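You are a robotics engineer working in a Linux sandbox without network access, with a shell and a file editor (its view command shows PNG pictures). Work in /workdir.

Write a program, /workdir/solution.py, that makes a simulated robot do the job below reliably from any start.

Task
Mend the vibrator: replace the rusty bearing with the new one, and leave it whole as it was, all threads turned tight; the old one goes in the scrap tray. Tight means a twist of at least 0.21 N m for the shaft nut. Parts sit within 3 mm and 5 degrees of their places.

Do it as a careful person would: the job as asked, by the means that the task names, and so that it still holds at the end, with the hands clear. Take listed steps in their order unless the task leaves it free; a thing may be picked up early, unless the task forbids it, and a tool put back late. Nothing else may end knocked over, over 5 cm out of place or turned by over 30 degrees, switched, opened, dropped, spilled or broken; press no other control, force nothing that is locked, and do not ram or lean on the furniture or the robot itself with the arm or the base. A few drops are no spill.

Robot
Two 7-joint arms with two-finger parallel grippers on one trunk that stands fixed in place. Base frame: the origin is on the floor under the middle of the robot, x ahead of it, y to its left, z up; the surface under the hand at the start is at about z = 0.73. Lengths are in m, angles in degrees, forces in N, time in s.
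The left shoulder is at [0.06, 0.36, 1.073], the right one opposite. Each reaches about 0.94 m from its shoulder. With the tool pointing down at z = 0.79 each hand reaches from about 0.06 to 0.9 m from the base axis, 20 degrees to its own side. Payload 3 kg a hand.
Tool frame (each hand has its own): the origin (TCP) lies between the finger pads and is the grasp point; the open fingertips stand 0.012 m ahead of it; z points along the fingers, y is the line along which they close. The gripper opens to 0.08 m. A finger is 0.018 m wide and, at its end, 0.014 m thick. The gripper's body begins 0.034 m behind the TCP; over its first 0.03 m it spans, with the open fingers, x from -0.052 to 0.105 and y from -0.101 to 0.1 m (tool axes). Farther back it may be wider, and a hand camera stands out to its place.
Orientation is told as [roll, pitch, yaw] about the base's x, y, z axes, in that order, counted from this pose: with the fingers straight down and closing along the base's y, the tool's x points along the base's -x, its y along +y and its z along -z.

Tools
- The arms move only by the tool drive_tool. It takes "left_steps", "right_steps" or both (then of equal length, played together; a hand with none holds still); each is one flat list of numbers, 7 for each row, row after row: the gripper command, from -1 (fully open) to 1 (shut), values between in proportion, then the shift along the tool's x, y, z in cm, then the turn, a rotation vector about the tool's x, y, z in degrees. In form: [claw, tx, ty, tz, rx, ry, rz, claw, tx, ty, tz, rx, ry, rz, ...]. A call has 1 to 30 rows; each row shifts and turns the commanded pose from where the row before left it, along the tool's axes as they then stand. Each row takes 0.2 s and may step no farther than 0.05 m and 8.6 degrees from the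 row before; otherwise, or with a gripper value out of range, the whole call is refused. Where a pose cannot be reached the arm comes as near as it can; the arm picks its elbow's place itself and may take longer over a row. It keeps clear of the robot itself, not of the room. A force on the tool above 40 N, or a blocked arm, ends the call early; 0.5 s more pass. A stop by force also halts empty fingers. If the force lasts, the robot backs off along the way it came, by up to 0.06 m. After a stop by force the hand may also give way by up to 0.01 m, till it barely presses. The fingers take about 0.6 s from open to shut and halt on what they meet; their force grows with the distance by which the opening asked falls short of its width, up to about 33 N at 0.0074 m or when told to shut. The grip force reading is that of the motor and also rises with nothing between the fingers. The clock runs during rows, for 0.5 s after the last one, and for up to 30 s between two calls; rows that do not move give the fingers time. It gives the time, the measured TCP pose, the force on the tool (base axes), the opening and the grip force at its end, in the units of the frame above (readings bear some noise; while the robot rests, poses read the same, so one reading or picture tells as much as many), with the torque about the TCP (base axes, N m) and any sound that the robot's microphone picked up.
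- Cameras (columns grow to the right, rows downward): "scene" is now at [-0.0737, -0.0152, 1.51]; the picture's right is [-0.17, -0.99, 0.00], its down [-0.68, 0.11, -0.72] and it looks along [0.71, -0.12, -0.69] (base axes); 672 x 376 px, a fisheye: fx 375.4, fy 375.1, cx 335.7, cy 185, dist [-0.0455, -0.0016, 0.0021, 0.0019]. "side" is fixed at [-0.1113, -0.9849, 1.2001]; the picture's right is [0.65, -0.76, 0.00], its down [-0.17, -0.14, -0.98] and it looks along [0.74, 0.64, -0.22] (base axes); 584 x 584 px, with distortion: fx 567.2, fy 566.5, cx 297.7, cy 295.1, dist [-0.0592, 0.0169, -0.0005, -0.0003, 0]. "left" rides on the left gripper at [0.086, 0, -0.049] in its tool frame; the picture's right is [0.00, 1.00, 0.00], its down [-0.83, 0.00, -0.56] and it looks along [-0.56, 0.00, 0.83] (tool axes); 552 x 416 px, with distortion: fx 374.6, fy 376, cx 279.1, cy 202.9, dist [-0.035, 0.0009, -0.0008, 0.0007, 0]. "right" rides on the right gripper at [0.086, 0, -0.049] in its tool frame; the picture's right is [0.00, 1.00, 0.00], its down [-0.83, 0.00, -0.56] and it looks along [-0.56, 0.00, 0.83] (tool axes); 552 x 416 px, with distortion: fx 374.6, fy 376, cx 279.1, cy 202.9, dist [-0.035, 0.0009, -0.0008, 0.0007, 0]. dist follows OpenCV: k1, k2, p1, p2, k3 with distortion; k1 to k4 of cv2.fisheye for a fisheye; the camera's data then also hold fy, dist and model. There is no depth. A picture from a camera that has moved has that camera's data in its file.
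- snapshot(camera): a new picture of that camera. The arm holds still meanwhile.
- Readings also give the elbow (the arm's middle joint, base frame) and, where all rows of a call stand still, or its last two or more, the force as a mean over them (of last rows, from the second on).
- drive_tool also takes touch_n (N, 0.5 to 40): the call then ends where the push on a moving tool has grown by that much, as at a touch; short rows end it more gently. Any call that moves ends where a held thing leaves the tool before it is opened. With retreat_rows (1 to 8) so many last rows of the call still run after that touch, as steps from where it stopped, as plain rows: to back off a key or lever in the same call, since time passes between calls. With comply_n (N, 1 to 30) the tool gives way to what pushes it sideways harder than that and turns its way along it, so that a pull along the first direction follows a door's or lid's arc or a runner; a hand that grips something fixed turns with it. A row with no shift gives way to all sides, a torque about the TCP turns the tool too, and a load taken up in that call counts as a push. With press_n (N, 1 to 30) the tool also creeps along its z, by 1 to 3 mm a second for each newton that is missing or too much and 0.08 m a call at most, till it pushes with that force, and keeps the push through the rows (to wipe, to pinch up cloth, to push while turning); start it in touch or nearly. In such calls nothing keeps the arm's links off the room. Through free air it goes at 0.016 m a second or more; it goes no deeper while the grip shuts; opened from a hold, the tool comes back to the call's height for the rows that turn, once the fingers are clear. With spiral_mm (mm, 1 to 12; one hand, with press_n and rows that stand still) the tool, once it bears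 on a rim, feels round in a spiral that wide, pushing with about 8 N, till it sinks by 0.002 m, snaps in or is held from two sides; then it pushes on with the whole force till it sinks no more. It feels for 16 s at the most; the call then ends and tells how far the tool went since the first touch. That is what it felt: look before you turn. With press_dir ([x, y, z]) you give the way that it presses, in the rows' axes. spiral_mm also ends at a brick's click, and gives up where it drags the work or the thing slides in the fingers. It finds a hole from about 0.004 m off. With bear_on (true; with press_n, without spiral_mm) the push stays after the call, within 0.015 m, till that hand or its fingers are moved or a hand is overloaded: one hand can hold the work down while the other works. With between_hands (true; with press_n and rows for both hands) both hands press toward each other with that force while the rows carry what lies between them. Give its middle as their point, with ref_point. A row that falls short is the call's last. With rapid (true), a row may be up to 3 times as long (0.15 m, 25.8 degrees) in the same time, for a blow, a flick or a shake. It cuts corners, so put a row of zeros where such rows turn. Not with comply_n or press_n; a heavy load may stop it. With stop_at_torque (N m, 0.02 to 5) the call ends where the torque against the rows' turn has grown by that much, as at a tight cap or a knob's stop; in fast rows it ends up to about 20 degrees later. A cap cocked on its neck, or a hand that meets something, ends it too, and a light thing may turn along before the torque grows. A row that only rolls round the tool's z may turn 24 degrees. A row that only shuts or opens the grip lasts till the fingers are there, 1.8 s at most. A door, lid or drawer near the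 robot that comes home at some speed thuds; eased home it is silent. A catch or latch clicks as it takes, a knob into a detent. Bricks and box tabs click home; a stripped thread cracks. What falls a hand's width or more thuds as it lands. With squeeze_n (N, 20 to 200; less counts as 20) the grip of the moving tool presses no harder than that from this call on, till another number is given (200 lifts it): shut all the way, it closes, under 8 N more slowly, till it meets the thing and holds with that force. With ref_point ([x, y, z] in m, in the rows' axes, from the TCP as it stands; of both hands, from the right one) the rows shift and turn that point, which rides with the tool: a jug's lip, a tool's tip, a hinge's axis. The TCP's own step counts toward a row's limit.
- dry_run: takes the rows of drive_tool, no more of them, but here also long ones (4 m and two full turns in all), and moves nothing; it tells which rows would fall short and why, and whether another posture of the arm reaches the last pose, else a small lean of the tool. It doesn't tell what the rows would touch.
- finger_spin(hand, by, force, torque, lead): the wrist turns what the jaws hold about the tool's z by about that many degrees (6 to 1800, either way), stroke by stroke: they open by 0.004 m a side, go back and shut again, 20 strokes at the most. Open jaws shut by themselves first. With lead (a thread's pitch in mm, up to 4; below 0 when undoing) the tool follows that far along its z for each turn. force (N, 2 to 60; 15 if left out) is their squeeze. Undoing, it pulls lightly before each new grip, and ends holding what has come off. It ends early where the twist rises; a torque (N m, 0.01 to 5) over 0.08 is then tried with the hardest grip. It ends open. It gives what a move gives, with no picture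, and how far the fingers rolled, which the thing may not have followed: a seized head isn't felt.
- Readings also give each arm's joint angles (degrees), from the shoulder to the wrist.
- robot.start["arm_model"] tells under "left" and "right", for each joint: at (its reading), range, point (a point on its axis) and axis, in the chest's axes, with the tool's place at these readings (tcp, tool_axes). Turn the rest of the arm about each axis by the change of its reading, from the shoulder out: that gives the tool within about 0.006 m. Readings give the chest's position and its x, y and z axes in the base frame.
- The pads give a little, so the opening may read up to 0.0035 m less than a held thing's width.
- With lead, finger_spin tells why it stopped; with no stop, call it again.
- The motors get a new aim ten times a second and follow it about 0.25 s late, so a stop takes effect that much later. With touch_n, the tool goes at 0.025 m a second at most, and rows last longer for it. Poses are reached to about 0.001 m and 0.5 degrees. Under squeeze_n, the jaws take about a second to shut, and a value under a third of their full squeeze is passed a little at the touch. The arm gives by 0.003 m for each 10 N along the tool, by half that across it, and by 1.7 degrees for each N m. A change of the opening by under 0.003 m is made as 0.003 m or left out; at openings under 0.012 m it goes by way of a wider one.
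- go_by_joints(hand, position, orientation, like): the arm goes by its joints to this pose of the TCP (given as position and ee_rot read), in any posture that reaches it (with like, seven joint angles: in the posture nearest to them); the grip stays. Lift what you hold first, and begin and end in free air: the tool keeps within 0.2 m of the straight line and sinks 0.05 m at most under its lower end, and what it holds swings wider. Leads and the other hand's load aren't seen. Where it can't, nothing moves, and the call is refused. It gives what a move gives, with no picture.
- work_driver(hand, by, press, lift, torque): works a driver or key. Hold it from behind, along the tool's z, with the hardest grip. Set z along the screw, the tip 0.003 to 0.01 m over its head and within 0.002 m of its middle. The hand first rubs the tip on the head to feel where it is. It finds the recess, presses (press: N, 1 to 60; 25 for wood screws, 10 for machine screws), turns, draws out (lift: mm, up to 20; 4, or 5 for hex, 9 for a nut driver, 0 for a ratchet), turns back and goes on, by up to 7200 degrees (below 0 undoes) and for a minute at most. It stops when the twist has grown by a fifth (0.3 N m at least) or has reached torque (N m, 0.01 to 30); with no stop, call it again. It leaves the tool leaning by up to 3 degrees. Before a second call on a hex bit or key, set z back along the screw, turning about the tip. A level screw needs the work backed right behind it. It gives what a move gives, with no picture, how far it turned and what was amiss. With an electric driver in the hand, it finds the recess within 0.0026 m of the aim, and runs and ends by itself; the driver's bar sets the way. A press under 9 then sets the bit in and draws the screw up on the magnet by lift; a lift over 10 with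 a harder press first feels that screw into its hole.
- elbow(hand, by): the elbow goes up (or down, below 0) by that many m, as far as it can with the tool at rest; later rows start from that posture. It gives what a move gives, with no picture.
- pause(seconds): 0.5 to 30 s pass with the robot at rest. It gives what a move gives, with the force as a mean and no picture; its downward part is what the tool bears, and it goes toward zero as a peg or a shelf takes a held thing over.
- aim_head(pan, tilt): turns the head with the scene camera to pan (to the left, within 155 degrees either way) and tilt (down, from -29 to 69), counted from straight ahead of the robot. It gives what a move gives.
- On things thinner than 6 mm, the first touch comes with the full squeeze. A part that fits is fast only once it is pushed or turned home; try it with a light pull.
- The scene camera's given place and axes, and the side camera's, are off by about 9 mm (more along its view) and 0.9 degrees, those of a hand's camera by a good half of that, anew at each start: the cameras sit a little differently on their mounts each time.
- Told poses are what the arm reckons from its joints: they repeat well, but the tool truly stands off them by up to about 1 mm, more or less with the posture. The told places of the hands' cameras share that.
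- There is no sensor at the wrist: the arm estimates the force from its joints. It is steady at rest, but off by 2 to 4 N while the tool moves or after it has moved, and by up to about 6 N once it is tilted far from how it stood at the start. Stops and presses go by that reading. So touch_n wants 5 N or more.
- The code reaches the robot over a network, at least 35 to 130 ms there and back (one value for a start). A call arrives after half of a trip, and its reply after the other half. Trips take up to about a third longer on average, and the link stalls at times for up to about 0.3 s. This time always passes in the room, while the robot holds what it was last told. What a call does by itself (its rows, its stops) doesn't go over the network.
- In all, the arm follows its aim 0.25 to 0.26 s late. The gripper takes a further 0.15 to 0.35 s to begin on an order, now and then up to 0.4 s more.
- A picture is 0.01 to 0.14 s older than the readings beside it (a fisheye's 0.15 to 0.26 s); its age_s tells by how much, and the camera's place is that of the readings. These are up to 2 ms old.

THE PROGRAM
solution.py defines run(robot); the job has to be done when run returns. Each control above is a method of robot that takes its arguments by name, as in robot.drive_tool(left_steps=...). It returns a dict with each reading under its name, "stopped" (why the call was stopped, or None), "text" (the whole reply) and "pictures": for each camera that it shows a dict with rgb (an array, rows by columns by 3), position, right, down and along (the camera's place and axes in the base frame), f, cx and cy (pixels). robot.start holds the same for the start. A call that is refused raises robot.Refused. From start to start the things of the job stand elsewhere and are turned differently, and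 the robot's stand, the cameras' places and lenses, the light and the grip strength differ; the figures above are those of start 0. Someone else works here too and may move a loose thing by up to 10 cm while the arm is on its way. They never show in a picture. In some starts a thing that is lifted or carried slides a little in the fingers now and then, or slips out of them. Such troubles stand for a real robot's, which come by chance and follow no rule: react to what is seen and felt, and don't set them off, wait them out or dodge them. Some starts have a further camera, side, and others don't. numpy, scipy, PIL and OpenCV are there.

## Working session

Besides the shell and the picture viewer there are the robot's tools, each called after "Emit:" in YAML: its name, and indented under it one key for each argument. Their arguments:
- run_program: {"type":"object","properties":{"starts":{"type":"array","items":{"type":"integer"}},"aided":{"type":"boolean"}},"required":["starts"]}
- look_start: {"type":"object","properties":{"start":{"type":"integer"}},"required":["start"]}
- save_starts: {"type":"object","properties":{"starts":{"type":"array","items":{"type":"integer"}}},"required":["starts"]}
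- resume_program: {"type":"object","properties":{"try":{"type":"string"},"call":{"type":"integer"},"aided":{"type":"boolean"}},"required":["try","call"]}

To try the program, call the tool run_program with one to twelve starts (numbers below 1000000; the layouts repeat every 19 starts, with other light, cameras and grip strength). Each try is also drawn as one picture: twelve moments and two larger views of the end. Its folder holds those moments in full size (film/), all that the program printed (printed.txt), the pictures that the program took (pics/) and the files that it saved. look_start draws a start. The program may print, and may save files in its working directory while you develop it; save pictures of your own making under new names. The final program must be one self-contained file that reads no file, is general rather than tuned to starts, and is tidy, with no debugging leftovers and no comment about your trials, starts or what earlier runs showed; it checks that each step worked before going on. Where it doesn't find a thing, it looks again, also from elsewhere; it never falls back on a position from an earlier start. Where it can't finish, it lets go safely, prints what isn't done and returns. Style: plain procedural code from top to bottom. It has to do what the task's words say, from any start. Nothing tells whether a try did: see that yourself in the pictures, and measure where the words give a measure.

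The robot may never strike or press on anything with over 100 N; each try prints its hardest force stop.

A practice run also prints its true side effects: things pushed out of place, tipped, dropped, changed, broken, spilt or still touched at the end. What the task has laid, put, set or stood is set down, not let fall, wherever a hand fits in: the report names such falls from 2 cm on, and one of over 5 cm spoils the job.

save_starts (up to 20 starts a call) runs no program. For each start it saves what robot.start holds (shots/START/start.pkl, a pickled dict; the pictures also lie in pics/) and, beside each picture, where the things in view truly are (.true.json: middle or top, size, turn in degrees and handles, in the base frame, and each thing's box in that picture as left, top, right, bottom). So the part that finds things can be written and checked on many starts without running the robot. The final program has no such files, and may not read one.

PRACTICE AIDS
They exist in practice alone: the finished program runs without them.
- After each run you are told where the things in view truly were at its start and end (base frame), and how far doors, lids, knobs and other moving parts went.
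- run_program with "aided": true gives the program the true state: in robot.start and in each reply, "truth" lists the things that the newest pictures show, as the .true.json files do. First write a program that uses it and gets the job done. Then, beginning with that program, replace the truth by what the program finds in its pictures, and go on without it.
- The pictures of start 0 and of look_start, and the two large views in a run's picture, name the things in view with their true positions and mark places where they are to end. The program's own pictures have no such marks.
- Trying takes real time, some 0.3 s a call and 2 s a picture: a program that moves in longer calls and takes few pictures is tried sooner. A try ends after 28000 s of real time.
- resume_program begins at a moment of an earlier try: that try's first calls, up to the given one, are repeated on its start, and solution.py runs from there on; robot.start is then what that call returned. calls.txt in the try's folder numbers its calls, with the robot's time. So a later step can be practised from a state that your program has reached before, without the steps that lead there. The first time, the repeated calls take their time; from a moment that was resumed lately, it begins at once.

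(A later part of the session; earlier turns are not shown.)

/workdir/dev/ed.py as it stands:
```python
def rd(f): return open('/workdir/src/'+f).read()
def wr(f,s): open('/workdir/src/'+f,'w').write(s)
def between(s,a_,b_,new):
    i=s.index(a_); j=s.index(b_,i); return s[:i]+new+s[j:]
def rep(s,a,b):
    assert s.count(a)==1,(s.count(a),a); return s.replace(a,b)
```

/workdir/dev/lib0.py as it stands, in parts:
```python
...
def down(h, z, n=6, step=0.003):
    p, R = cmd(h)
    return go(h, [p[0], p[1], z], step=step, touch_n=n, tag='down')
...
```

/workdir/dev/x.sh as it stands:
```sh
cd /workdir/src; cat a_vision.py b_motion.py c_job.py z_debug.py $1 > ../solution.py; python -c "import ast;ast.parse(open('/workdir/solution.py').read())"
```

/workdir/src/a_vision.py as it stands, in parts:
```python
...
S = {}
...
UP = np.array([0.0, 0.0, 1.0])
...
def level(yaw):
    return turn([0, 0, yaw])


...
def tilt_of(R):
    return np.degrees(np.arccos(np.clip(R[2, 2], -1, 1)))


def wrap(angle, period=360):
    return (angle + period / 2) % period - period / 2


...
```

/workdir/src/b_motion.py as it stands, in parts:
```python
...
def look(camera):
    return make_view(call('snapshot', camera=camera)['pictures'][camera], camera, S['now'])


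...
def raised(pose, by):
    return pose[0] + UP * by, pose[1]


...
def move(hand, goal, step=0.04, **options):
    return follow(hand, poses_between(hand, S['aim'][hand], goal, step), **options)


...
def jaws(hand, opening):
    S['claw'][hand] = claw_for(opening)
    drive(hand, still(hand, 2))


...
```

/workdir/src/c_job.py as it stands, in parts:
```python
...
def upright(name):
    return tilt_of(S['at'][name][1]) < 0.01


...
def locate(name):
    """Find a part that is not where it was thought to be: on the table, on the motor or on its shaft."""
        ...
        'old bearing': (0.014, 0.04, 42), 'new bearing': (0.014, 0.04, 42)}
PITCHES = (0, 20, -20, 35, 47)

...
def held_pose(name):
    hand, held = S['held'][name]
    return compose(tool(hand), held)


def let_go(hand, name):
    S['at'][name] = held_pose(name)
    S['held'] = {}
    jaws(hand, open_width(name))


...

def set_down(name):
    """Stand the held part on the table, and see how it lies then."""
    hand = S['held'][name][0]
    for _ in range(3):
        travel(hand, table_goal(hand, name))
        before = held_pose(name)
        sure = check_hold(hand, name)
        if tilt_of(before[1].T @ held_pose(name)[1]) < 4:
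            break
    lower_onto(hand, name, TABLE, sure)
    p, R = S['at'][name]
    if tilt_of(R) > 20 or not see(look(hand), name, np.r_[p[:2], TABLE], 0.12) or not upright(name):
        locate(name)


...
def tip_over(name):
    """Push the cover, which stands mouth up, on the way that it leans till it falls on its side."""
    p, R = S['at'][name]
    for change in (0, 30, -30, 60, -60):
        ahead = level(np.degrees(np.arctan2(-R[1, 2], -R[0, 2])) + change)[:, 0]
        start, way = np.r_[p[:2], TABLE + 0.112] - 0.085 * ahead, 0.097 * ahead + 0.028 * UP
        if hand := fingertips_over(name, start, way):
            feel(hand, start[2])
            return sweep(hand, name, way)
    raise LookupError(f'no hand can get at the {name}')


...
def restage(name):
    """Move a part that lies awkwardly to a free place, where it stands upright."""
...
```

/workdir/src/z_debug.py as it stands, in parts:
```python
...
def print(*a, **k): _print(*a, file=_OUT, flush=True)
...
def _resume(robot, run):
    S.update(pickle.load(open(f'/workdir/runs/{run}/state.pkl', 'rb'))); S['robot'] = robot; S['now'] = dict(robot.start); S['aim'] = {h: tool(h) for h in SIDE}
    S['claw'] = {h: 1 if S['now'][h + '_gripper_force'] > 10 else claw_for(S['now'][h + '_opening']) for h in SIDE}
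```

```bash
cd /workdir; cat > /tmp/e6.py <<'EOF'
exec(open('/workdir/dev/ed.py').read())
s=rd('c_job.py')
s=rep(s,"PITCHES = (0, 20, -20, 35, 47)","PITCHES = (0, 20, -20, -25, 35, 47)")
s=rep(s,'''    let_go(hand, name)
    move(hand, raised(S['aim'][hand], 0.06))


def table_goal''','''    (p, axes), R, away = S['aim'][hand], held_pose(name)[1], UP * 0.06
    if name == 'new bearing' and tilt_of(R) > 50:
        # It stands on the tip of its flange: draw it over toward its underside, and give it room to lie down.
        back = level(leaning(R))[:, 0]
        move(hand, (p + back * 0.012 - UP * 0.003, axes), 0.002, touch_n=30)
        away = back * 0.06 + UP * 0.02
    let_go(hand, name)
    move(hand, (S['aim'][hand][0] + away, axes))


def table_goal''')
s=rep(s,"level(np.degrees(np.arctan2(-R[1, 2], -R[0, 2])) + change)","level(leaning(R) + change)")
s=rep(s,'''            set_down(name)
            if upright(name):
                return
    raise''','''            set_down(name)
            if upright(name) or name == 'old bearing':
                return
    raise''')
wr('c_job.py',s)
s=rd('a_vision.py')
s=rep(s,'''def wrap(angle''','''def leaning(R):
    """The yaw toward which the underside of a tilted part faces."""
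    return np.degrees(np.arctan2(-R[1, 2], -R[0, 2]))


def wrap(angle''')
wr('a_vision.py',s)
EOF
python /tmp/e6.py; sed -n 444,456p runs/031_start175/trace.txt | cut -c1-150; grep -n "PIC" runs/031_start175/trace.txt | sed -n 1,3p; grep -E "^ *(2[0-9][0-9]|3[0-2][0-9])\b" runs/031_start175/calls.txt | head -3 | cut -c1-200; head -3 runs/031_start175/calls.txt | cut -c1-200
cat > dev/r1.py <<'EOF'

def _run(robot):
    _resume(robot, '031_start175')
    S['held'] = {}; S['at']['new bearing'] = (np.array([0.497, 0.021, 0.73]), np.eye(3))
    locate('new bearing')
    try: restage('new bearing'); print('UPRIGHT')
    except (LookupError, RuntimeError) as e: print('Giving', e)
EOF
sh dev/x.sh /workdir/dev/r1.py
```

```text
      find new bearing [496.8, 20.9, 749.2] yaw 156.2 tilt 179.0 q 0.72 | [496.8, 21.1, 741.2] yaw 24.4 tilt 1.2 q 0.39 [0.39, 0.3, 0.26, 0.24] 
      find nut [419.6, -159.1, 729.3] yaw -143.0 tilt 0.0 q 0.00 [] NONE
      find nut [419.6, -159.1, 729.3] yaw -143.0 tilt 0.0 q 0.00 [] NONE
      find nut [419.6, -159.1, 729.3] yaw -143.0 tilt 0.0 q 0.00 [] NONE
      find upper weight [540.4, -160.3, 728.9] yaw -178.8 tilt 0.0 q 0.79 [0.47, 0.45, 0.39] 
      find lower weight [359.4, -60.0, 728.9] yaw 179.4 tilt 0.0 q 0.00 [] NONE
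      find lower weight [359.4, -60.0, 728.9] yaw 179.4 tilt 0.0 q 0.00 [] NONE
      find lower weight [359.4, -60.0, 728.9] yaw 179.4 tilt 0.0 q 0.00 [] NONE
      find spacer [460.7, -1.3, 730.1] yaw -0.1 tilt 0.0 q 0.52 [0.32, 0.3] 
#304 [575] look<glance<glance<persist PIC scene
== put_on ['new bearing']
== restage ['new bearing']
== pick_up ['new bearing', 'left', np.float64(-155.17906035600524), 35]
5:#5 [10] look<survey<run<_run PIC scene
10:#7 [14] look<use<survey<run PIC right
12:#9 [16] look<use<survey<run PIC right
200 368.8 s drive_tool
201 368.8 s snapshot
202 372.0 s drive_tool
1 4.4 s drive_tool
2 7.7 s drive_tool
3 8.8 s aim_head
```

Emit:
resume_program:
  try: "031_start175"
  call: 304
  aided: true

```text
start 175: the program ran to its end; ended at 838 s after 94 calls; force stops 0; side effects: none; picture: runs/033_start175/film.png
truly, at the start (base frame, m): new bearing middle [0.586, 0.316, 0.74], turned 173.0 degrees; weight cover middle [0.68, 0.0, 0.867], turned -90.0 degrees; scrap tray top [0.922, 0.176, 0.734], turned -68.0 degrees
truly, at the end (base frame, m): new bearing middle [0.414, 0.105, 0.74], turned 3.0 degrees; spacer collar middle [0.461, -0.002, 0.736], turned -75.0 degrees; half-moon weight middle [0.348, -0.06, 0.736], turned -90.0 degrees; half-moon weight middle [0.529, -0.16, 0.736], turned -90.0 degrees; shaft nut middle [0.42, -0.159, 0.738], turned -171.0 degrees; weight cover middle [0.5, -0.36, 0.786], turned -90.0 degrees; scrap tray top [0.922, 0.176, 0.734], turned -68.0 degrees
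```

```bash
cd /workdir; grep -v "search\|NONE\|park" runs/033_start175/trace.txt | cut -c1-200 | head -90
```

```text
== locate ['new bearing']
      find new bearing [496.8, 20.5, 749.7] yaw -68.9 tilt 179.6 q 0.76 | [497.0, 20.4, 741.8] yaw 24.2 tilt 2.1 q 0.40 [0.4, 0.37, 0.34, 0.31] 
      find nut [419.1, -161.6, 727.6] yaw -141.7 tilt 0.0 q 0.88 [0.4] 
      find upper weight [540.1, -161.9, 728.7] yaw 179.6 tilt 0.0 q 0.88 [0.48, 0.42, 0.37] 
      find lower weight [358.5, -61.8, 727.8] yaw 179.6 tilt 0.0 q 0.82 [0.41, 0.38, 0.36] 
      find spacer [460.2, -1.6, 730.8] yaw -0.4 tilt 0.0 q 0.58 [0.36, 0.27] 
== restage ['new bearing']
== pick_up ['new bearing', 'left', np.float64(-155.65274318771256), 35]
#8 [617] follow<travel<pick_up<restage l n=30  p [0.4988, 0.0215, 0.8681] e [-0.1, 35.1, -155.5] F [-1.5, -0.4, -0.4] Mz -0.05 o 0.0639 g 0.0 
#9 [619] follow<travel<pick_up<restage l n=3  p [0.4989, 0.0221, 0.8051] e [-0.3, 35.2, -155.6] F [0.5, -2.7, -0.4] Mz 0.03 o 0.0639 g 0.0 
#10 [619] look<pick_up<restage<_run PIC left
      find new bearing [496.1, 20.6, 748.9] yaw -68.9 tilt 179.6 q 0.77 [0.3, 0.17, 0.13, 0.1] 
#11 [620] follow<move<settle<pick_up l n=2  p [0.4982, 0.0217, 0.7746] e [-0.3, 35.2, -155.6] F [-0.9, -1.7, 1.3] Mz -0.01 o 0.0639 g 0.1 
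#12 [621] follow<move<settle<pick_up l n=2  p [0.4967, 0.0207, 0.7753] e [-0.3, 35.1, -155.6] F [-0.7, -0.9, 0.2] Mz -0.03 o 0.0639 g 0.1 
#13 [622] follow<move<settle<pick_up l n=2  p [0.4968, 0.0208, 0.7752] e [-0.3, 35.1, -155.6] F [-0.7, -0.8, 0.3] Mz -0.04 o 0.0639 g 0.1 
#14 [624] follow<move<feel<<genexpr> l n=9 {'touch_n': 8} p [0.4958, 0.0204, 0.7452] e [-0.2, 35.1, -155.6] F [0.6, -0.8, 0.3] Mz 0.0 o 0.0639 g 0.0 
#15 [626] jaws<close_on<pick_up<restage l n=2  p [0.4958, 0.0205, 0.7452] e [-0.1, 35.1, -155.5] F [0.6, -0.1, 0.4] Mz -0.03 o 0.0412 g 43.6 
== set_down ['new bearing']
#16 [630] follow<travel<set_down<restage l n=17  p [0.3573, 0.0592, 0.7887] e [-0.3, -37.7, -154.9] F [2.5, -0.2, -3.4] Mz -0.04 o 0.0412 g 44.3 
#17 [630] look<check_hold<check_hold<set_down PIC left
        T new bearing [0.353, 0.057, 0.786] -154.0 107
        T spacer collar [0.461, -0.002, 0.736] -75.0 0
        T half-moon weight [0.348, -0.06, 0.736] -90.0 0
        T half-moon weight [0.529, -0.16, 0.736] -90.0 0
        T shaft nut [0.42, -0.159, 0.738] -171.0 0
        T weight cover [0.5, -0.36, 0.786] -90.0 0
        T scrap tray [0.922, 0.176, 0.734] -68.0 None
      held new bearing [361.4, 61.0, 789.6] yaw 24.6 tilt 106.7  change [-0.1, 0.0, -0.8] yaw -0.1 tilt 0.3
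#18 [634] follow<move<feel<lower_onto l n=18 {'touch_n': 7} p [0.3558, 0.0584, 0.77] e [-0.4, -37.6, -154.9] F [2.4, -0.5, -0.3] Mz -0.13 o 0.0412 g 44.0 TOUCH row 12
#19 [636] follow<move<lower_onto<set_down l n=8 {'touch_n': 30} p [0.3674, 0.0637, 0.7706] e [-0.6, -37.8, -154.8] F [-1.6, 0.0, 11.7] Mz -0.08 o 0.0412 g 43.7 
#20 [639] jaws<let_go<lower_onto<set_down l n=2  p [0.3683, 0.0642, 0.7703] e [-0.4, -37.7, -154.9] F [1.4, -1.2, 0.1] Mz -0.03 o 0.0642 g 0.2 
#21 [640] follow<move<lower_onto<set_down l n=3  p [0.4214, 0.0891, 0.7873] e [-0.4, -37.7, -154.9] F [1.0, -0.7, -3.1] Mz -0.14 o 0.0642 g 0.0 
== locate ['new bearing']
        T new bearing [0.299, 0.04, 0.74] -156.0 180
      find new bearing [298.7, 39.8, 749.5] yaw 86.2 tilt 179.3 q 0.80 | [305.3, 46.5, 750.1] yaw 101.4 tilt 166.7 q 0.35 [0.35, 0.34, 0.33, 0.33] 
      find nut [418.7, -161.4, 728.0] yaw -142.1 tilt 0.0 q 0.89 [] 
      find lower weight [358.0, -61.9, 727.8] yaw 179.7 tilt 0.0 q 0.84 [0.41, 0.39] 
      find spacer [460.8, -1.9, 730.5] yaw 0.0 tilt 0.0 q 0.81 [] 
== pick_up ['new bearing', 'right', np.float64(-176.1681956438436), -25]
#31 [682] follow<travel<pick_up<restage r n=30  p [0.3026, 0.0194, 0.8705] e [0.3, -24.0, 176.8] F [1.4, 0.0, 0.5] Mz -0.03 o 0.0644 g 0.0 
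#32 [683] follow<travel<pick_up<restage r n=4  p [0.299, 0.0395, 0.8053] e [0.2, -24.7, -176.0] F [0.4, -0.6, -1.8] Mz -0.1 o 0.0644 g 0.2 
#33 [683] look<pick_up<restage<_run PIC right
      find new bearing [298.1, 39.3, 749.1] yaw 86.1 tilt 179.3 q 0.69 [0.18, 0.16, 0.15, 0.14] 
#34 [684] follow<move<settle<pick_up r n=2  p [0.298, 0.0388, 0.7757] e [0.2, -24.7, -176.0] F [-0.7, -0.4, -0.4] Mz -0.06 o 0.0644 g 0.1 
#35 [685] follow<move<settle<pick_up r n=2  p [0.2991, 0.0398, 0.7758] e [0.2, -24.7, -176.0] F [-1.4, 0.5, 0.3] Mz -0.11 o 0.0644 g 0.1 
#36 [686] follow<move<settle<pick_up r n=2  p [0.2981, 0.04, 0.7746] e [0.2, -24.7, -176.0] F [0.2, 0.7, -2.0] Mz -0.01 o 0.0644 g 0.1 
#37 [689] follow<move<feel<<genexpr> r n=9 {'touch_n': 8} p [0.2985, 0.0395, 0.7449] e [0.1, -24.7, -176.0] F [-0.7, -1.2, 0.1] Mz 0.04 o 0.0644 g 0.1 
#38 [690] jaws<close_on<pick_up<restage r n=2  p [0.2985, 0.0394, 0.7449] e [0.1, -24.7, -176.0] F [-1.1, -1.1, -0.3] Mz 0.05 o 0.0416 g 43.4 
== set_down ['new bearing']
#39 [695] follow<travel<set_down<restage r n=17  p [0.4436, 0.1208, 0.7871] e [0.1, 71.3, -176.0] F [5.2, -1.6, 0.3] Mz 0.23 o 0.0414 g 43.8 
#40 [695] look<check_hold<check_hold<set_down PIC right
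        T new bearing [0.448, 0.122, 0.788] -70.0 84
      held new bearing [439.5, 120.5, 786.3] yaw -15.3 tilt 83.6 UNCLEAR change [0.0, 0.0, 0.0] yaw 0.0 tilt 0.0
#41 [699] follow<move<feel<lower_onto r n=28 {'touch_n': 7} p [0.4433, 0.1205, 0.7681] e [0.3, 71.3, -175.9] F [5.5, -1.0, 0.6] Mz 0.17 o 0.0414 g 43.9 TOUCH row 13
#42 [701] follow<move<lower_onto<set_down r n=8 {'touch_n': 30} p [0.4316, 0.1198, 0.7677] e [0.0, 71.6, -176.2] F [7.3, -0.4, 8.8] Mz 0.17 o 0.0414 g 43.3 
#43 [703] jaws<let_go<lower_onto<set_down r n=2  p [0.4316, 0.1198, 0.7677] e [0.1, 71.6, -176.1] F [6.3, -0.9, 1.9] Mz 0.14 o 0.0646 g 0.0 
#44 [706] follow<move<lower_onto<set_down r n=3  p [0.3712, 0.1142, 0.7841] e [0.2, 71.2, -176.0] F [5.2, -2.0, 2.5] Mz 0.2 o 0.0644 g 0.0 
== locate ['new bearing']
        T new bearing [0.414, 0.129, 0.74] -28.0 180
      find new bearing [414.2, 128.3, 749.4] yaw -128.0 tilt 179.1 q 0.73 | [408.9, 124.0, 754.1] yaw -22.1 tilt 99.8 q 0.32 [0.32, 0.3, 0.3, 0.26] 
      find lower weight [360.0, -62.5, 727.4] yaw 179.3 tilt 0.0 q 0.81 [0.38, 0.31, 0.3] 
      find spacer [460.3, -2.2, 729.9] yaw -0.5 tilt 0.0 q 0.66 [] 
== pick_up ['new bearing', 'right', np.float64(152.43434424597461), -25]
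#55 [747] follow<travel<pick_up<restage r n=30  p [0.4124, 0.1288, 0.8056] e [0.1, -25.2, 152.4] F [-0.9, -0.5, -1.0] Mz -0.05 o 0.0644 g 0.0 
#56 [747] look<pick_up<restage<_run PIC right
      find new bearing [412.6, 129.3, 748.5] yaw -128.5 tilt 179.1 q 0.69 [0.21, 0.19, 0.15, 0.14] 
#57 [749] follow<move<settle<pick_up r n=2  p [0.4101, 0.129, 0.7754] e [0.1, -25.1, 151.9] F [-0.3, -0.1, 0.9] Mz -0.09 o 0.0644 g 0.1 
#58 [750] follow<move<settle<pick_up r n=2  p [0.4125, 0.1294, 0.7746] e [0.1, -25.1, 151.9] F [-1.1, -1.2, 0.7] Mz -0.03 o 0.0644 g 0.1 
#59 [752] follow<move<feel<<genexpr> r n=9 {'touch_n': 8} p [0.4118, 0.1297, 0.745] e [0.0, -25.1, 151.9] F [0.0, 0.9, 0.5] Mz -0.03 o 0.0644 g 0.0 
#60 [754] jaws<close_on<pick_up<restage r n=2  p [0.4118, 0.1297, 0.745] e [0.0, -25.1, 152.0] F [0.6, 1.1, -0.4] Mz -0.05 o 0.0421 g 44.2 
== set_down ['new bearing']
#61 [759] follow<travel<set_down<restage r n=20  p [0.4432, 0.119, 0.7865] e [-0.4, 71.9, 151.8] F [6.5, -1.0, 1.1] Mz -0.29 o 0.0421 g 43.6 
#62 [759] look<check_hold<check_hold<set_down PIC right
        T new bearing [0.447, 0.117, 0.79] 152.0 83
      held new bearing [440.0, 120.7, 787.0] yaw 151.9 tilt 83.7 UNCLEAR change [0.0, 0.0, 0.0] yaw 0.0 tilt 0.0
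#63 [763] follow<move<feel<lower_onto r n=28 {'touch_n': 7} p [0.4438, 0.1186, 0.7672] e [-0.3, 71.8, 151.9] F [6.8, -1.2, 1.8] Mz -0.14 o 0.0421 g 43.8 TOUCH row 13
#64 [765] follow<move<lower_onto<set_down r n=8 {'touch_n': 30} p [0.434, 0.1243, 0.7674] e [-0.3, 72.1, 151.7] F [8.7, -3.6, 7.8] Mz -0.26 o 0.0421 g 43.5 
#65 [768] jaws<let_go<lower_onto<set_down r n=2  p [0.4339, 0.1244, 0.7674] e [-0.3, 72.1, 151.8] F [6.4, -1.8, 1.7] Mz -0.26 o 0.0639 g 0.0 
#66 [769] follow<move<lower_onto<set_down r n=3  p [0.3797, 0.1524, 0.7847] e [0.4, 71.6, 152.5] F [6.9, -2.1, 3.3] Mz -0.11 o 0.0639 g 0.1 
== locate ['new bearing']
      find new bearing [511.8, 79.4, 749.7] yaw -179.9 tilt 179.0 q 0.79 | [506.0, 73.5, 759.8] yaw 155.1 tilt 162.5 q 0.40 [0.4, 0.37, 0.36, 0.35] 
      find nut [420.4, -161.7, 727.5] yaw -141.7 tilt 0.0 q 0.82 [] 
      find lower weight [360.1, -63.1, 727.0] yaw 179.8 tilt 0.0 q 0.85 [0.38, 0.31] 
      find spacer [460.6, -2.4, 729.4] yaw -0.6 tilt 0.0 q 0.65 [0.39] 
== pick_up ['new bearing', 'left', np.float64(-81.40909196671774), -25]
#76 [805] follow<travel<pick_up<restage l n=21  p [0.5128, 0.0799, 0.8045] e [0.5, -24.8, -81.6] F [1.1, -2.4, -1.4] Mz 0.08 o 0.0642 g 0.0 
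#77 [805] look<pick_up<restage<_run PIC left
      find new bearing [512.4, 79.7, 750.2] yaw 179.3 tilt 179.0 q 0.71 [0.18, 0.15, 0.12, 0.11] 
#78 [806] follow<move<settle<pick_up l n=2  p [0.5132, 0.0809, 0.7754] e [0.4, -24.7, -82.5] F [0.9, -2.3, -0.4] Mz 0.07 o 0.0642 g 0.1 
#79 [807] follow<move<settle<pick_up l n=2  p [0.5133, 0.0798, 0.7754] e [0.4, -24.7, -82.5] F [0.4, -1.3, -0.2] Mz 0.11 o 0.0642 g 0.1 
```

```bash
cd /workdir; grep -v "search\|NONE\|park" runs/033_start175/trace.txt | cut -c1-200 | tail -n +91; ls runs/033_start175/pics | head -50 | tr '\n' ' '
```

```text
#80 [808] follow<move<settle<pick_up l n=2  p [0.5123, 0.0798, 0.7765] e [0.4, -24.7, -82.5] F [0.7, -0.7, 0.9] Mz 0.12 o 0.0642 g 0.1 
#81 [810] follow<move<feel<<genexpr> l n=9 {'touch_n': 8} p [0.5121, 0.0802, 0.7465] e [0.4, -24.7, -82.5] F [-1.2, 0.6, -0.4] Mz 0.06 o 0.0642 g 0.0 
#82 [812] jaws<close_on<pick_up<restage l n=2  p [0.5121, 0.0802, 0.7465] e [0.4, -24.7, -82.5] F [-0.7, 0.2, -0.4] Mz 0.07 o 0.0414 g 43.8 
== set_down ['new bearing']
#83 [817] follow<travel<set_down<restage l n=20  p [0.4419, 0.1234, 0.7866] e [-0.1, 72.2, -127.5] F [-1.4, -1.1, -5.8] Mz -0.32 o 0.0414 g 43.9 
#84 [817] look<check_hold<check_hold<set_down PIC left
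        T new bearing [0.446, 0.129, 0.787] -19.0 83
      held new bearing [440.9, 122.0, 783.0] yaw 30.1 tilt 80.1  change [2.6, 1.1, 1.5] yaw -0.8 tilt 3.9
#85 [821] follow<move<feel<lower_onto l n=16 {'touch_n': 7} p [0.4422, 0.1236, 0.7683] e [0.1, 72.2, -127.3] F [-0.8, -2.1, -2.4] Mz -0.12 o 0.0414 g 43.9 TOUCH row 11
#86 [823] follow<move<lower_onto<set_down l n=8 {'touch_n': 30} p [0.4336, 0.1143, 0.7669] e [0.1, 72.4, -127.3] F [0.0, 1.2, 0.2] Mz -0.14 o 0.0414 g 43.9 
#87 [825] jaws<let_go<lower_onto<set_down l n=2  p [0.4335, 0.1141, 0.7669] e [0.2, 72.4, -127.2] F [0.6, -0.2, -4.0] Mz -0.19 o 0.0644 g 0.0 
#88 [826] follow<move<lower_onto<set_down l n=3  p [0.3959, 0.0675, 0.7855] e [0.1, 72.4, -127.2] F [-1.5, -1.1, -0.9] Mz -0.3 o 0.0644 g 0.0 
== locate ['new bearing']
        T new bearing [0.414, 0.105, 0.74] 3.0 0
      find new bearing [414.0, 104.7, 729.4] yaw -176.6 tilt 0.3 q 0.78 | [414.0, 104.6, 737.1] yaw -26.8 tilt 179.6 q 0.63 [0.63, 0.44, 0.39, 0.38] 
      find nut [418.2, -161.2, 727.8] yaw -141.3 tilt 0.0 q 0.88 [] 
      find lower weight [357.2, -61.7, 727.3] yaw 179.6 tilt 0.0 q 0.88 [0.51, 0.42, 0.41] 
      find spacer [461.2, -1.2, 730.8] yaw 0.0 tilt 0.0 q 0.87 [] 
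UPRIGHT
END 837.7 calls 94 pics 23 cpu 59
350_scene.json 350_scene.png 353_left.json 353_left.png 355_left.json 355_left.png 357_left.json 357_left.png 361_left.json 361_left.png 368_left.json 368_left.png 377_left.json 377_left.png 379_left.json 379_left.png 381_left.json 381_left.png 385_right.json 385_right.png 393_right.json 393_right.png 401_right.json 401_right.png 403_right.json 403_right.png 406_right.json 406_right.png 410_right.json 410_right.png 416_right.json 416_right.png 424_right.json 424_right.png 426_right.json 426_right.png 428_right.json 428_right.png 432_left.json 432_left.png 440_left.json 440_left.png 446_left.json 446_left.png 448_left.json 448_left.png 450_left.json 450_left.png 
```

```bash
cd /workdir; sed -n '343,348p' runs/033_start175/calls.txt
cat > dev/r2.py <<'EOF'

def _run(robot):
    _resume(robot, '033_start175')
    hand = 'right'; S['hand'] = hand; S['claw'][hand] = 1
    p, axes = S['aim'][hand]
    back = -axes[:, 2] * [1, 1, 0]; back /= np.linalg.norm(back)
    look(hand)
    for k in (1, 2, 3):
        move(hand, (p + back * 0.008 * k - UP * 0.007, axes), 0.002, touch_n=35); look(hand)
    jaws(hand, 0.064); look(hand)
    move(hand, (S['aim'][hand][0] + back * 0.06, axes), 0.01); look(hand)
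EOF
sh dev/x.sh /workdir/dev/r2.py
```

```text
343 694.9 s drive_tool
344 694.9 s snapshot
345 698.8 s drive_tool
346 701.0 s drive_tool
347 703.2 s drive_tool
348 705.6 s drive_tool
```

Emit:
resume_program:
  try: "033_start175"
  call: 345
  aided: true

```text
start 175: the program ran to its end; ended at 712 s after 11 calls; force stops 0; side effects: none; picture: runs/034_start175/film.png
truly, at the start (base frame, m): new bearing middle [0.586, 0.316, 0.74], turned 173.0 degrees; weight cover middle [0.68, 0.0, 0.867], turned -90.0 degrees; scrap tray top [0.922, 0.176, 0.734], turned -68.0 degrees
truly, at the end (base frame, m): new bearing middle [0.408, 0.131, 0.74], turned -47.0 degrees; spacer collar middle [0.461, -0.002, 0.736], turned -75.0 degrees; half-moon weight middle [0.348, -0.06, 0.736], turned -90.0 degrees; half-moon weight middle [0.529, -0.16, 0.736], turned -90.0 degrees; shaft nut middle [0.42, -0.159, 0.738], turned -171.0 degrees; weight cover middle [0.5, -0.36, 0.786], turned -90.0 degrees; rusty bearing middle [0.905, 0.175, 0.744], turned -109.0 degrees; scrap tray top [0.922, 0.176, 0.734], turned -68.0 degrees
```

```bash
cd /workdir; cut -c1-220 runs/034_start175/trace.txt | grep -v "T [shwr]"
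```

```text
#1 [702] look<_run<run<<module> PIC right
        T new bearing [0.448, 0.122, 0.769] -70.0 84
#2 [704] follow<move<_run<run r n=7 {'touch_n': 35} p [0.4354, 0.1212, 0.767] e [-0.5, 71.7, -176.7] F [6.5, 0.3, 16.6] Mz 0.24 o 0.0414 g 43.5 
#3 [704] look<_run<run<<module> PIC right
        T new bearing [0.44, 0.122, 0.769] -51.0 74
#4 [705] follow<move<_run<run r n=5 {'touch_n': 35} p [0.4278, 0.1198, 0.7648] e [-0.4, 71.3, -176.6] F [4.2, -1.8, 9.1] Mz 0.27 o 0.0416 g 43.8 
#5 [705] look<_run<run<<module> PIC right
        T new bearing [0.433, 0.121, 0.768] -40.0 65
#6 [708] follow<move<_run<run r n=5 {'touch_n': 35} p [0.4208, 0.1192, 0.7644] e [0.1, 71.2, -176.1] F [9.8, -1.1, 5.0] Mz -0.06 o 0.0416 g 43.8 
#7 [708] look<_run<run<<module> PIC right
        T new bearing [0.426, 0.12, 0.768] -39.0 64
#8 [710] jaws<_run<run<<module> r n=2  p [0.4207, 0.119, 0.7643] e [0.1, 71.1, -176.1] F [6.1, -2.5, 1.6] Mz 0.21 o 0.0637 g 0.1 
#9 [710] look<_run<run<<module> PIC right
        T new bearing [0.408, 0.131, 0.74] -47.0 0
#10 [712] follow<move<_run<run r n=7  p [0.3627, 0.1144, 0.7642] e [0.1, 71.0, -176.1] F [10.4, -0.7, 10.5] Mz 0.11 o 0.0637 g 0.0 
#11 [712] look<_run<run<<module> PIC right
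END 712.4 calls 11 pics 6 cpu 0
```

```bash
cd /workdir; cat > /tmp/e7.py <<'EOF'
exec(open('/workdir/dev/ed.py').read())
s=rd('c_job.py')
s=between(s,"    (p, axes), R, away = ","def table_goal",'''    (p, axes), R = S['aim'][hand], held_pose(name)[1]
    if name == 'new bearing' and tilt_of(R) > 50:
        # It stands on the tip of its flange: bear on that, and draw it over toward its underside.
        for draw in (0.006, 0.018):
            move(hand, (p + level(leaning(R)) @ [draw, 0, -0.007], axes), 0.002, touch_n=35)
    let_go(hand, name)
    move(hand, raised(S['aim'][hand], 0.06))


''')
wr('c_job.py',s)
EOF
python /tmp/e7.py; sh dev/x.sh /workdir/dev/drop2.py
```

```text
(no output)
```

Emit:
run_program:
  starts: [173,175,181,188,204,176,211,212]
  aided: true

```text
start 173: the program ran to its end; ended at 1133 s after 570 calls; force stops 1, the hardest at 40 N; side effects: none; picture: runs/035_start173/film.png
truly, at the start (base frame, m): new bearing middle [0.627, 0.071, 0.74], turned 32.0 degrees; weight cover middle [0.78, -0.1, 0.867], turned -90.0 degrees; scrap tray top [0.827, 0.173, 0.734], turned -60.0 degrees; scrap tray middle [0.827, 0.173, 0.745], turned -60.0 degrees
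truly, at the end (base frame, m): new bearing middle [0.78, -0.1, 0.827], turned -90.0 degrees; weight cover middle [0.78, -0.1, 0.867], turned -89.0 degrees; rusty bearing middle [0.823, 0.193, 0.744], turned -107.0 degrees; scrap tray top [0.827, 0.173, 0.734], turned -60.0 degrees

start 175: the program ran to its end; ended at 1743 s after 848 calls; force stops 0; side effects: vb old on the floor; vb old was dropped, not set down; picture: runs/035_start175/film.png
truly, at the start (base frame, m): new bearing middle [0.586, 0.316, 0.74], turned 173.0 degrees; weight cover middle [0.68, 0.0, 0.867], turned -90.0 degrees; scrap tray top [0.922, 0.176, 0.734], turned -68.0 degrees
truly, at the end (base frame, m): new bearing middle [0.586, 0.316, 0.74], turned 173.0 degrees; spacer collar middle [0.461, -0.001, 0.736], turned -76.0 degrees; half-moon weight middle [0.349, -0.06, 0.736], turned -90.0 degrees; half-moon weight middle [0.529, -0.16, 0.736], turned -90.0 degrees; shaft nut middle [0.421, -0.159, 0.738], turned -171.0 degrees; weight cover middle [0.499, -0.36, 0.786], turned -89.0 degrees; scrap tray top [0.922, 0.176, 0.734], turned -68.0 degrees

start 181: the program ran to its end; ended at 1171 s after 602 calls; force stops 0; side effects: none; picture: runs/035_start181/film.png
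truly, at the start (base frame, m): new bearing middle [0.689, 0.102, 0.74], turned 103.0 degrees; weight cover middle [0.68, -0.05, 0.867], turned -90.0 degrees; scrap tray top [0.835, 0.18, 0.734], turned -73.0 degrees
truly, at the end (base frame, m): new bearing middle [0.68, -0.05, 0.827], turned -91.0 degrees; spacer collar middle [0.68, -0.05, 0.843], turned -90.0 degrees; half-moon weight middle [0.669, -0.049, 0.855], turned -94.0 degrees; weight cover middle [0.68, -0.05, 0.867], turned -93.0 degrees; rusty bearing middle [0.81, 0.22, 0.744], turned 64.0 degrees; scrap tray top [0.835, 0.181, 0.734], turned -73.0 degrees

start 188: the program ran to its end; ended at 764 s after 376 calls; force stops 0; side effects: none; picture: runs/035_start188/film.png
truly, at the start (base frame, m): new bearing middle [0.549, 0.228, 0.74], turned 84.0 degrees; weight cover middle [0.68, 0.1, 0.867], turned -90.0 degrees; scrap tray top [0.941, 0.226, 0.734], turned -87.0 degrees
truly, at the end (base frame, m): new bearing middle [0.416, 0.434, 0.74], turned 25.0 degrees; spacer collar middle [0.422, -0.039, 0.736], turned -101.0 degrees; half-moon weight middle [0.649, 0.321, 0.736], turned -90.0 degrees; half-moon weight middle [0.448, 0.08, 0.736], turned -90.0 degrees; shaft nut middle [0.399, 0.179, 0.738], turned 173.0 degrees; weight cover middle [0.502, 0.46, 0.786], turned -89.0 degrees; rusty bearing middle [0.914, 0.232, 0.744], turned -79.0 degrees; scrap tray top [0.941, 0.226, 0.734], turned -87.0 degrees

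start 204: the program ran to its end; ended at 618 s after 295 calls; force stops 0; side effects: none; picture: runs/035_start204/film.png
truly, at the start (base frame, m): new bearing middle [0.626, 0.087, 0.74], turned -18.0 degrees; weight cover middle [0.73, -0.15, 0.867], turned -90.0 degrees; scrap tray top [0.78, 0.067, 0.734], turned -89.0 degrees
truly, at the end (base frame, m): new bearing middle [0.626, 0.087, 0.74], turned -18.0 degrees; half-moon weight middle [0.718, -0.15, 0.855], turned -90.0 degrees; half-moon weight middle [0.718, -0.15, 0.867], turned -90.0 degrees; shaft nut middle [0.634, 0.458, 0.738], turned -55.0 degrees; weight cover middle [0.54, -0.521, 0.786], turned -91.0 degrees; rusty bearing middle [0.73, -0.15, 0.827], turned -90.0 degrees; scrap tray top [0.78, 0.067, 0.734], turned -89.0 degrees

start 176: the program ran to its end; ended at 869 s after 449 calls; force stops 0; side effects: none; picture: runs/035_start176/film.png
truly, at the start (base frame, m): new bearing middle [0.58, -0.027, 0.74], turned 153.0 degrees; weight cover middle [0.68, -0.2, 0.867], turned -90.0 degrees; scrap tray top [0.765, 0.1, 0.734], turned -102.0 degrees
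truly, at the end (base frame, m): new bearing middle [0.679, -0.2, 0.827], turned 90.0 degrees; weight cover middle [0.68, -0.2, 0.867], turned -144.0 degrees; rusty bearing middle [0.776, 0.116, 0.744], turned -145.0 degrees; scrap tray top [0.765, 0.1, 0.734], turned -102.0 degrees

start 211: the program ran to its end; ended at 1190 s after 577 calls; force stops 0; side effects: none; picture: runs/035_start211/film.png
truly, at the start (base frame, m): new bearing middle [0.627, 0.072, 0.74], turned 32.0 degrees; weight cover middle [0.78, -0.1, 0.867], turned -90.0 degrees; scrap tray top [0.827, 0.173, 0.734], turned -60.0 degrees
truly, at the end (base frame, m): new bearing middle [0.78, -0.1, 0.827], turned -90.0 degrees; weight cover middle [0.78, -0.1, 0.867], turned -46.0 degrees; rusty bearing middle [0.819, 0.175, 0.744], turned -40.0 degrees; scrap tray top [0.827, 0.173, 0.734], turned -60.0 degrees

start 212: the program ran to its end; ended at 974 s after 499 calls; force stops 1, the hardest at 40 N; side effects: none; picture: runs/035_start212/film.png
truly, at the start (base frame, m): new bearing middle [0.567, 0.204, 0.74], turned -171.0 degrees; weight cover middle [0.68, -0.05, 0.867], turned -90.0 degrees; scrap tray top [0.725, 0.236, 0.734], turned -51.0 degrees; scrap tray middle [0.725, 0.236, 0.745], turned -51.0 degrees
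truly, at the end (base frame, m): new bearing middle [0.679, -0.05, 0.827], turned -90.0 degrees; weight cover middle [0.68, -0.05, 0.867], turned -90.0 degrees; rusty bearing middle [0.727, 0.229, 0.744], turned -91.0 degrees; scrap tray top [0.725, 0.236, 0.734], turned -51.0 degrees
```

```bash
cd /workdir; for d in runs/035_*; do echo $d; grep -E "^DROP|^Trouble|^Giving|== (tip|drag)|The vib|Traceback|Error" $d/trace.txt | grep -v induced | cut -c1-150 | head -24; done
```

```text
runs/035_start173
DROP cover r=0.115 h=0.113 [ 0.729 -0.203  0.843]
== tip_over ['cover']
DROP old bearing r=0.100 h=0.079 [ 0.68  -0.1    0.809]
DROP new bearing r=0.307 h=0.018 [ 0.474 -0.08   0.748]
DROP new bearing r=0.076 h=0.097 [ 0.718 -0.055  0.827]
Trouble with the new bearing: stopped in row 3 (right hand): the force on the tool passed its limit at 40 N (the readings are from after the stop).
DROP cover r=0.186 h=0.018 [ 0.676 -0.254  0.748]
The vibrator is mended.
runs/035_start175
DROP cover r=0.169 h=0.029 [ 0.624 -0.159  0.759]
DROP cover r=0.345 h=0.018 [ 0.53  -0.31   0.748]
DROP old bearing r=0.057 h=0.132 [0.626 0.018 0.862]
Trouble with the old bearing: the left arm fell short.
Trouble with the old bearing: the left arm fell short.
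Trouble with the old bearing: the left arm fell short.
Trouble with the old bearing: the left arm fell short.
Trouble with the old bearing: the left arm fell short.
Trouble with the old bearing: the left arm fell short.
Trouble with the old bearing: the left arm fell short.
Giving up: the old bearing gives too much trouble. Not done: take off (old bearing), scrap (old bearing), put on (new bearing), put on (spacer), put o
runs/035_start176
DROP cover r=0.056 h=0.171 [ 0.662 -0.253  0.901]
DROP cover r=0.425 h=0.043 [ 0.503 -0.586  0.773]
The vibrator is mended.
runs/035_start181
DROP cover r=0.095 h=0.153 [ 0.65  -0.14   0.883]
DROP old bearing r=0.266 h=0.038 [0.607 0.206 0.768]
DROP old bearing r=0.273 h=0.039 [0.789 0.201 0.769]
DROP new bearing r=0.113 h=0.070 [0.589 0.017 0.8  ]
DROP new bearing r=0.111 h=0.085 [0.588 0.014 0.815]
== drag_clear ['new bearing']
The vibrator is mended.
runs/035_start188
DROP new bearing r=0.019 h=0.171 [0.665 0.088 0.901]
== drag_clear ['new bearing']
Giving up: no hand can get at the new bearing. Not done: put on (new bearing), put on (spacer), put on (lower weight), put on (upper weight), true up 
runs/035_start204
DROP cover r=0.378 h=0.018 [ 0.553 -0.484  0.748]
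Trouble with the nut: stopped in row 6 (right hand): the held thing left the tool.
Giving up: the nut is not to be found. Not done: take off (nut), take off (upper weight), take off (lower weight), take off (spacer), take off (old be
runs/035_start211
DROP cover r=0.131 h=0.075 [ 0.739 -0.224  0.805]
== tip_over ['cover']
Trouble with the upper weight: stopped in row 16 (right hand): the held thing left the tool.
Trouble with the old bearing: stopped in row 10 (right hand): the held thing left the tool.
DROP old bearing r=0.270 h=0.038 [0.562 0.059 0.768]
DROP old bearing r=0.264 h=0.038 [0.633 0.119 0.768]
Trouble with the old bearing: stopped in row 4 (left hand): the held thing left the tool.
DROP new bearing r=0.149 h=0.059 [ 0.659 -0.011  0.789]
DROP new bearing r=0.019 h=0.171 [ 0.768 -0.084  0.901]
The vibrator is mended.
runs/035_start212
Trouble with the nut: stopped in row 11 (right hand): the force on the tool passed its limit at 40 N (the readings are from after the stop).
DROP old bearing r=0.037 h=0.171 [ 0.65  -0.029  0.901]
DROP old bearing r=0.302 h=0.076 [0.389 0.031 0.806]
DROP old bearing r=0.282 h=0.038 [0.7   0.231 0.768]
DROP new bearing r=0.038 h=0.171 [ 0.649 -0.028  0.901]
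The vibrator is mended.
```

```bash
cd /workdir; grep -A45 "^DROP old" runs/035_start175/trace.txt | cut -c1-200 | grep -v "PIC\|NONE" | head -30; echo; grep -B12 -m1 "fell short" runs/035_start175/trace.txt | cut -c1-330; echo ======; grep -A300 "^DROP new" runs/035_start188/trace.txt | grep -v "PIC\|NONE\|search\|T [shw]" | cut -c1-200 | head -60
```

```text
DROP old bearing r=0.057 h=0.132 [0.626 0.018 0.862]
Trouble with the old bearing: induced.
== make_safe []
#180 [346] jaws<let_go<make_safe<persist r n=2  p [0.5908, 0.0284, 0.8467] e [0.0, 41.9, 124.9] F [2.9, -0.6, 1.8] Mz -0.16 o 0.0639 g 0.1 
#181 [349] follow<follow<move<feel r n=14 {'touch_n': 20} p [0.5905, 0.0285, 0.9067] e [0.0, 41.9, 124.9] F [3.2, -0.6, 0.6] Mz -0.36 o 0.0639 g 0.0 
== locate ['old bearing']
== search ['old bearing', 0.17, 0.6]
#182 [355] follow<follow<travel<search r n=27  p [0.5018, 0.0578, 0.9468] e [0.1, 0.2, -18.1] F [-0.6, -0.2, -1.0] Mz -0.05 o 0.0639 g 0.1 
#184 [358] follow<follow<travel<search r n=9  p [0.5072, -0.0139, 0.9474] e [-0.2, -0.1, 26.8] F [0.1, -0.1, 0.7] Mz -0.19 o 0.0639 g 0.0 
#186 [360] follow<follow<travel<search r n=9  p [0.562, -0.0601, 0.9471] e [0.2, -0.1, 71.7] F [0.9, -0.4, -0.2] Mz -0.2 o 0.0639 g 0.1 
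== search ['old bearing', 0.06, 0.6]
#188 [365] follow<follow<travel<search r n=14  p [0.6326, 0.0121, 1.0161] e [0.0, 0.2, -14.7] F [-1.3, 0.1, -1.0] Mz -0.11 o 0.0639 g 0.0 
#190 [367] follow<follow<travel<search r n=9  p [0.6376, -0.0253, 1.0155] e [0.1, -0.1, 30.2] F [0.1, -0.8, -0.2] Mz -0.2 o 0.0639 g 0.0 
#192 [370] follow<follow<travel<search r n=9  p [0.6675, -0.0468, 1.015] e [0.1, 0.1, 75.1] F [-0.3, -0.1, -0.8] Mz -0.04 o 0.0639 g 0.1 
== search ['old bearing', 0.06, 0.6]
#194 [374] follow<follow<travel<search r n=15  p [0.633, 0.0121, 0.9761] e [-0.2, 0.0, -15.1] F [-0.7, -1.3, -0.4] Mz -0.14 o 0.0639 g 0.1 
#196 [377] follow<follow<travel<search r n=9  p [0.6377, -0.0247, 0.9759] e [0.1, 0.0, 30.1] F [0.5, -0.6, -1.1] Mz -0.21 o 0.0639 g 0.0 
#198 [379] follow<follow<travel<search r n=9  p [0.668, -0.0468, 0.9757] e [0.0, 0.2, 75.1] F [-1.1, -0.3, 0.1] Mz -0.17 o 0.0639 g 0.2 
== search ['old bearing', 0.17, 0.6]
#200 [385] follow<follow<travel<search r n=19  p [0.5077, 0.1889, 0.9474] e [0.2, 0.2, -47.7] F [1.0, -0.8, -0.9] Mz -0.1 o 0.0639 g 0.0 
#202 [387] follow<follow<travel<search r n=9  p [0.4767, 0.124, 0.9472] e [-0.1, -0.2, -2.9] F [0.2, -0.2, -0.1] Mz -0.13 o 0.0639 g 0.1 
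#204 [389] follow<follow<travel<search r n=9  p [0.5012, 0.0569, 0.9468] e [-0.1, -0.2, 42.3] F [-0.9, 0.1, 0.1] Mz -0.13 o 0.0639 g 0.0 
== search ['old bearing', 0.17, 0.6]
#206 [393] follow<follow<travel<search r n=10  p [0.4764, -0.1245, 0.9471] e [0.2, -0.2, 2.5] F [0.3, -1.7, -0.4] Mz -0.17 o 0.0639 g 0.0 
#208 [396] follow<follow<travel<search r n=9  p [0.5062, -0.1887, 0.9474] e [-0.2, -0.1, 47.4] F [0.5, 0.4, 0.7] Mz -0.13 o 0.0639 g 0.0 
#210 [398] follow<follow<travel<search r n=9  p [0.5736, -0.2138, 0.9467] e [0.1, 0.1, 92.2] F [-0.2, -0.5, -0.3] Mz -0.09 o 0.0639 g 0.0 

#284 [552] look<search<<genexpr><locate PIC right
#285 [555] follow<follow<travel<search r n=9  p [0.7458, -0.442, 0.9463] e [0.0, 0.3, 62.3] F [0.4, -1.1, -0.1] Mz -0.02 o 0.0639 g 0.0 
#286 [555] look<search<<genexpr><locate PIC right
      find old bearing  [] NONE
== search ['old bearing', 0.17, 0.6]
#287 [560] follow<follow<travel<park r n=15  p [0.4202, -0.5594, 1.1133] e [-0.2, 0.0, -28.8] F [1.4, -0.7, -1.1] Mz -0.07 o 0.0639 g 0.1 
#288 [566] follow<follow<travel<search l n=30  p [0.346, -0.2662, 0.9438] e [-0.3, 0.5, -87.4] F [0.7, -0.6, 0.3] Mz -0.06 o 0.08 g 0.2 
#289 [567] follow<follow<travel<search l n=1  p [0.3465, -0.2659, 0.9437] e [-0.3, 0.4, -87.3] F [0.8, -0.6, 0.3] Mz -0.06 o 0.08 g 0.0 
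#290 [567] look<search<<genexpr><locate PIC left
#291 [569] follow<follow<travel<search l n=9  p [0.2816, -0.2966, 0.9445] e [-0.1, 0.2, -42.2] F [0.0, 1.5, -0.1] Mz -0.08 o 0.08 g 0.0 
#292 [569] look<search<<genexpr><locate PIC left
#293 [572] follow<follow<travel<search l n=9  p [0.2673, -0.3358, 0.9094] e [0.2, 0.1, -16.1] F [-1.9, 0.1, 0.5] Mz -0.02 o 0.08 g 0.2  left hand out of reach, approached as far as the arm can: row 5 (row 5: the arm would meet the other arm; short by 0.009 m and 4.0 degrees)
Trouble with the old bearing: the left arm fell short.
======
DROP new bearing r=0.019 h=0.171 [0.665 0.088 0.901]
Trouble with the new bearing: induced.
== make_safe []
#202 [393] jaws<let_go<make_safe<persist l n=2  p [0.6795, 0.101, 0.9259] e [0.3, 41.8, -125.1] F [0.7, -2.3, 0.0] Mz 0.29 o 0.0641 g 0.0 
#203 [396] follow<follow<move<feel l n=13 {'touch_n': 20} p [0.6788, 0.101, 0.986] e [0.3, 41.7, -125.1] F [-1.7, -3.0, 0.3] Mz 0.04 o 0.0641 g 0.1 
== locate ['new bearing']
        T new bearing [0.416, 0.434, 0.74] 25.0 180
#244 [470] follow<follow<travel<park l n=25  p [0.4156, 0.5594, 1.1114] e [-0.1, 0.0, 29.3] F [1.2, -1.7, -0.9] Mz -0.04 o 0.0641 g 0.1 
#245 [474] follow<follow<travel<use r n=15  p [0.4024, -0.2288, 0.931] e [0.4, 0.0, 21.0] F [0.2, 0.1, -0.6] Mz 0.08 o 0.0799 g 0.1 
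#247 [476] follow<follow<move<use r n=5  p [0.4691, -0.1999, 0.8225] e [0.1, 0.1, 1.0] F [0.7, 0.0, 1.2] Mz 0.05 o 0.0799 g 0.2 
#249 [479] follow<follow<move<use r n=14  p [0.4809, -0.208, 0.8225] e [0.4, -0.2, 101.1] F [-0.6, 0.0, -0.6] Mz 0.0 o 0.0799 g 0.0 
#251 [482] follow<follow<move<use r n=13  p [0.4934, -0.1962, 0.8306] e [-0.2, -0.3, -168.9] F [-0.4, -0.8, -0.5] Mz 0.05 o 0.0799 g 0.0 
#253 [486] follow<follow<move<use r n=13  p [0.4346, -0.1636, 0.8157] e [-0.4, 41.7, 140.8] F [3.5, -0.1, -0.6] Mz 0.06 o 0.0799 g 0.1 
#255 [488] follow<follow<move<use r n=5  p [0.4218, -0.1534, 0.9343] e [0.0, 41.9, 140.9] F [3.7, 0.0, -0.7] Mz 0.02 o 0.0799 g 0.0 
      mount right 0.04 [-7.7  0.9 -8.8] [ 0.21  0.16 -0.17]
#269 [522] follow<follow<travel<park r n=27  p [0.4205, -0.5595, 1.1131] e [0.1, 0.5, -29.0] F [0.4, -0.1, -0.9] Mz 0.06 o 0.0799 g 0.0 
#290 [571] follow<follow<travel<park l n=30  p [0.4152, 0.559, 1.1108] e [0.0, 0.2, 29.5] F [-0.2, -1.4, -0.2] Mz -0.22 o 0.0641 g 0.0 
#291 [572] follow<follow<travel<park l n=2  p [0.4154, 0.5601, 1.112] e [0.0, 0.1, 29.5] F [0.1, -1.5, 0.2] Mz -0.2 o 0.0641 g 0.1 
#297 [597] follow<follow<travel<park r n=30  p [0.4142, -0.5003, 1.0435] e [0.2, -0.1, -21.9] F [-0.4, -0.8, -1.3] Mz -0.03 o 0.0799 g 0.0 
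#298 [598] follow<follow<travel<park r n=4  p [0.4189, -0.5604, 1.1134] e [0.2, 0.0, -29.5] F [-0.5, 0.6, -0.3] Mz -0.06 o 0.0799 g 0.1 
#346 [692] follow<follow<travel<park l n=25  p [0.4107, 0.5592, 1.1111] e [-0.2, 0.0, 30.0] F [-0.6, -0.6, -0.4] Mz -0.07 o 0.0641 g 0.1 
#362 [734] follow<follow<travel<park r n=27  p [0.4191, -0.5598, 1.1126] e [0.1, 0.0, -29.3] F [0.3, 0.6, -0.8] Mz 0.0 o 0.0799 g 0.2 
      find new bearing [416.3, 434.0, 749.5] yaw 156.5 tilt 179.0 q 0.56 | [412.7, 434.1, 756.9] yaw 95.6 tilt 159.3 q 0.30 [0.3, 0.25, 0.24, 0.22] 
      find cover [501.9, 459.5, 729.3] yaw 0.6 tilt 0.0 q 0.71 [0.26, 0.18] 
      find nut [398.1, 178.5, 729.2] yaw 23.5 tilt 0.0 q 0.63 [0.62] 
== put_on ['new bearing']
== restage ['new bearing']
== drag_clear ['new bearing']
Giving up: no hand can get at the new bearing. Not done: put on (new bearing), put on (spacer), put on (lower weight), put on (upper weight), true up (upper weight), put on (nut), true up (nut), put o
== make_safe []
#376 [764] follow<follow<travel<park l n=12  p [0.411, 0.5594, 1.1121] e [0.0, 0.2, 29.7] F [1.0, -1.1, -1.7] Mz 0.03 o 0.0641 g 0.0 
END 763.5 calls 376 pics 124 cpu 71
```

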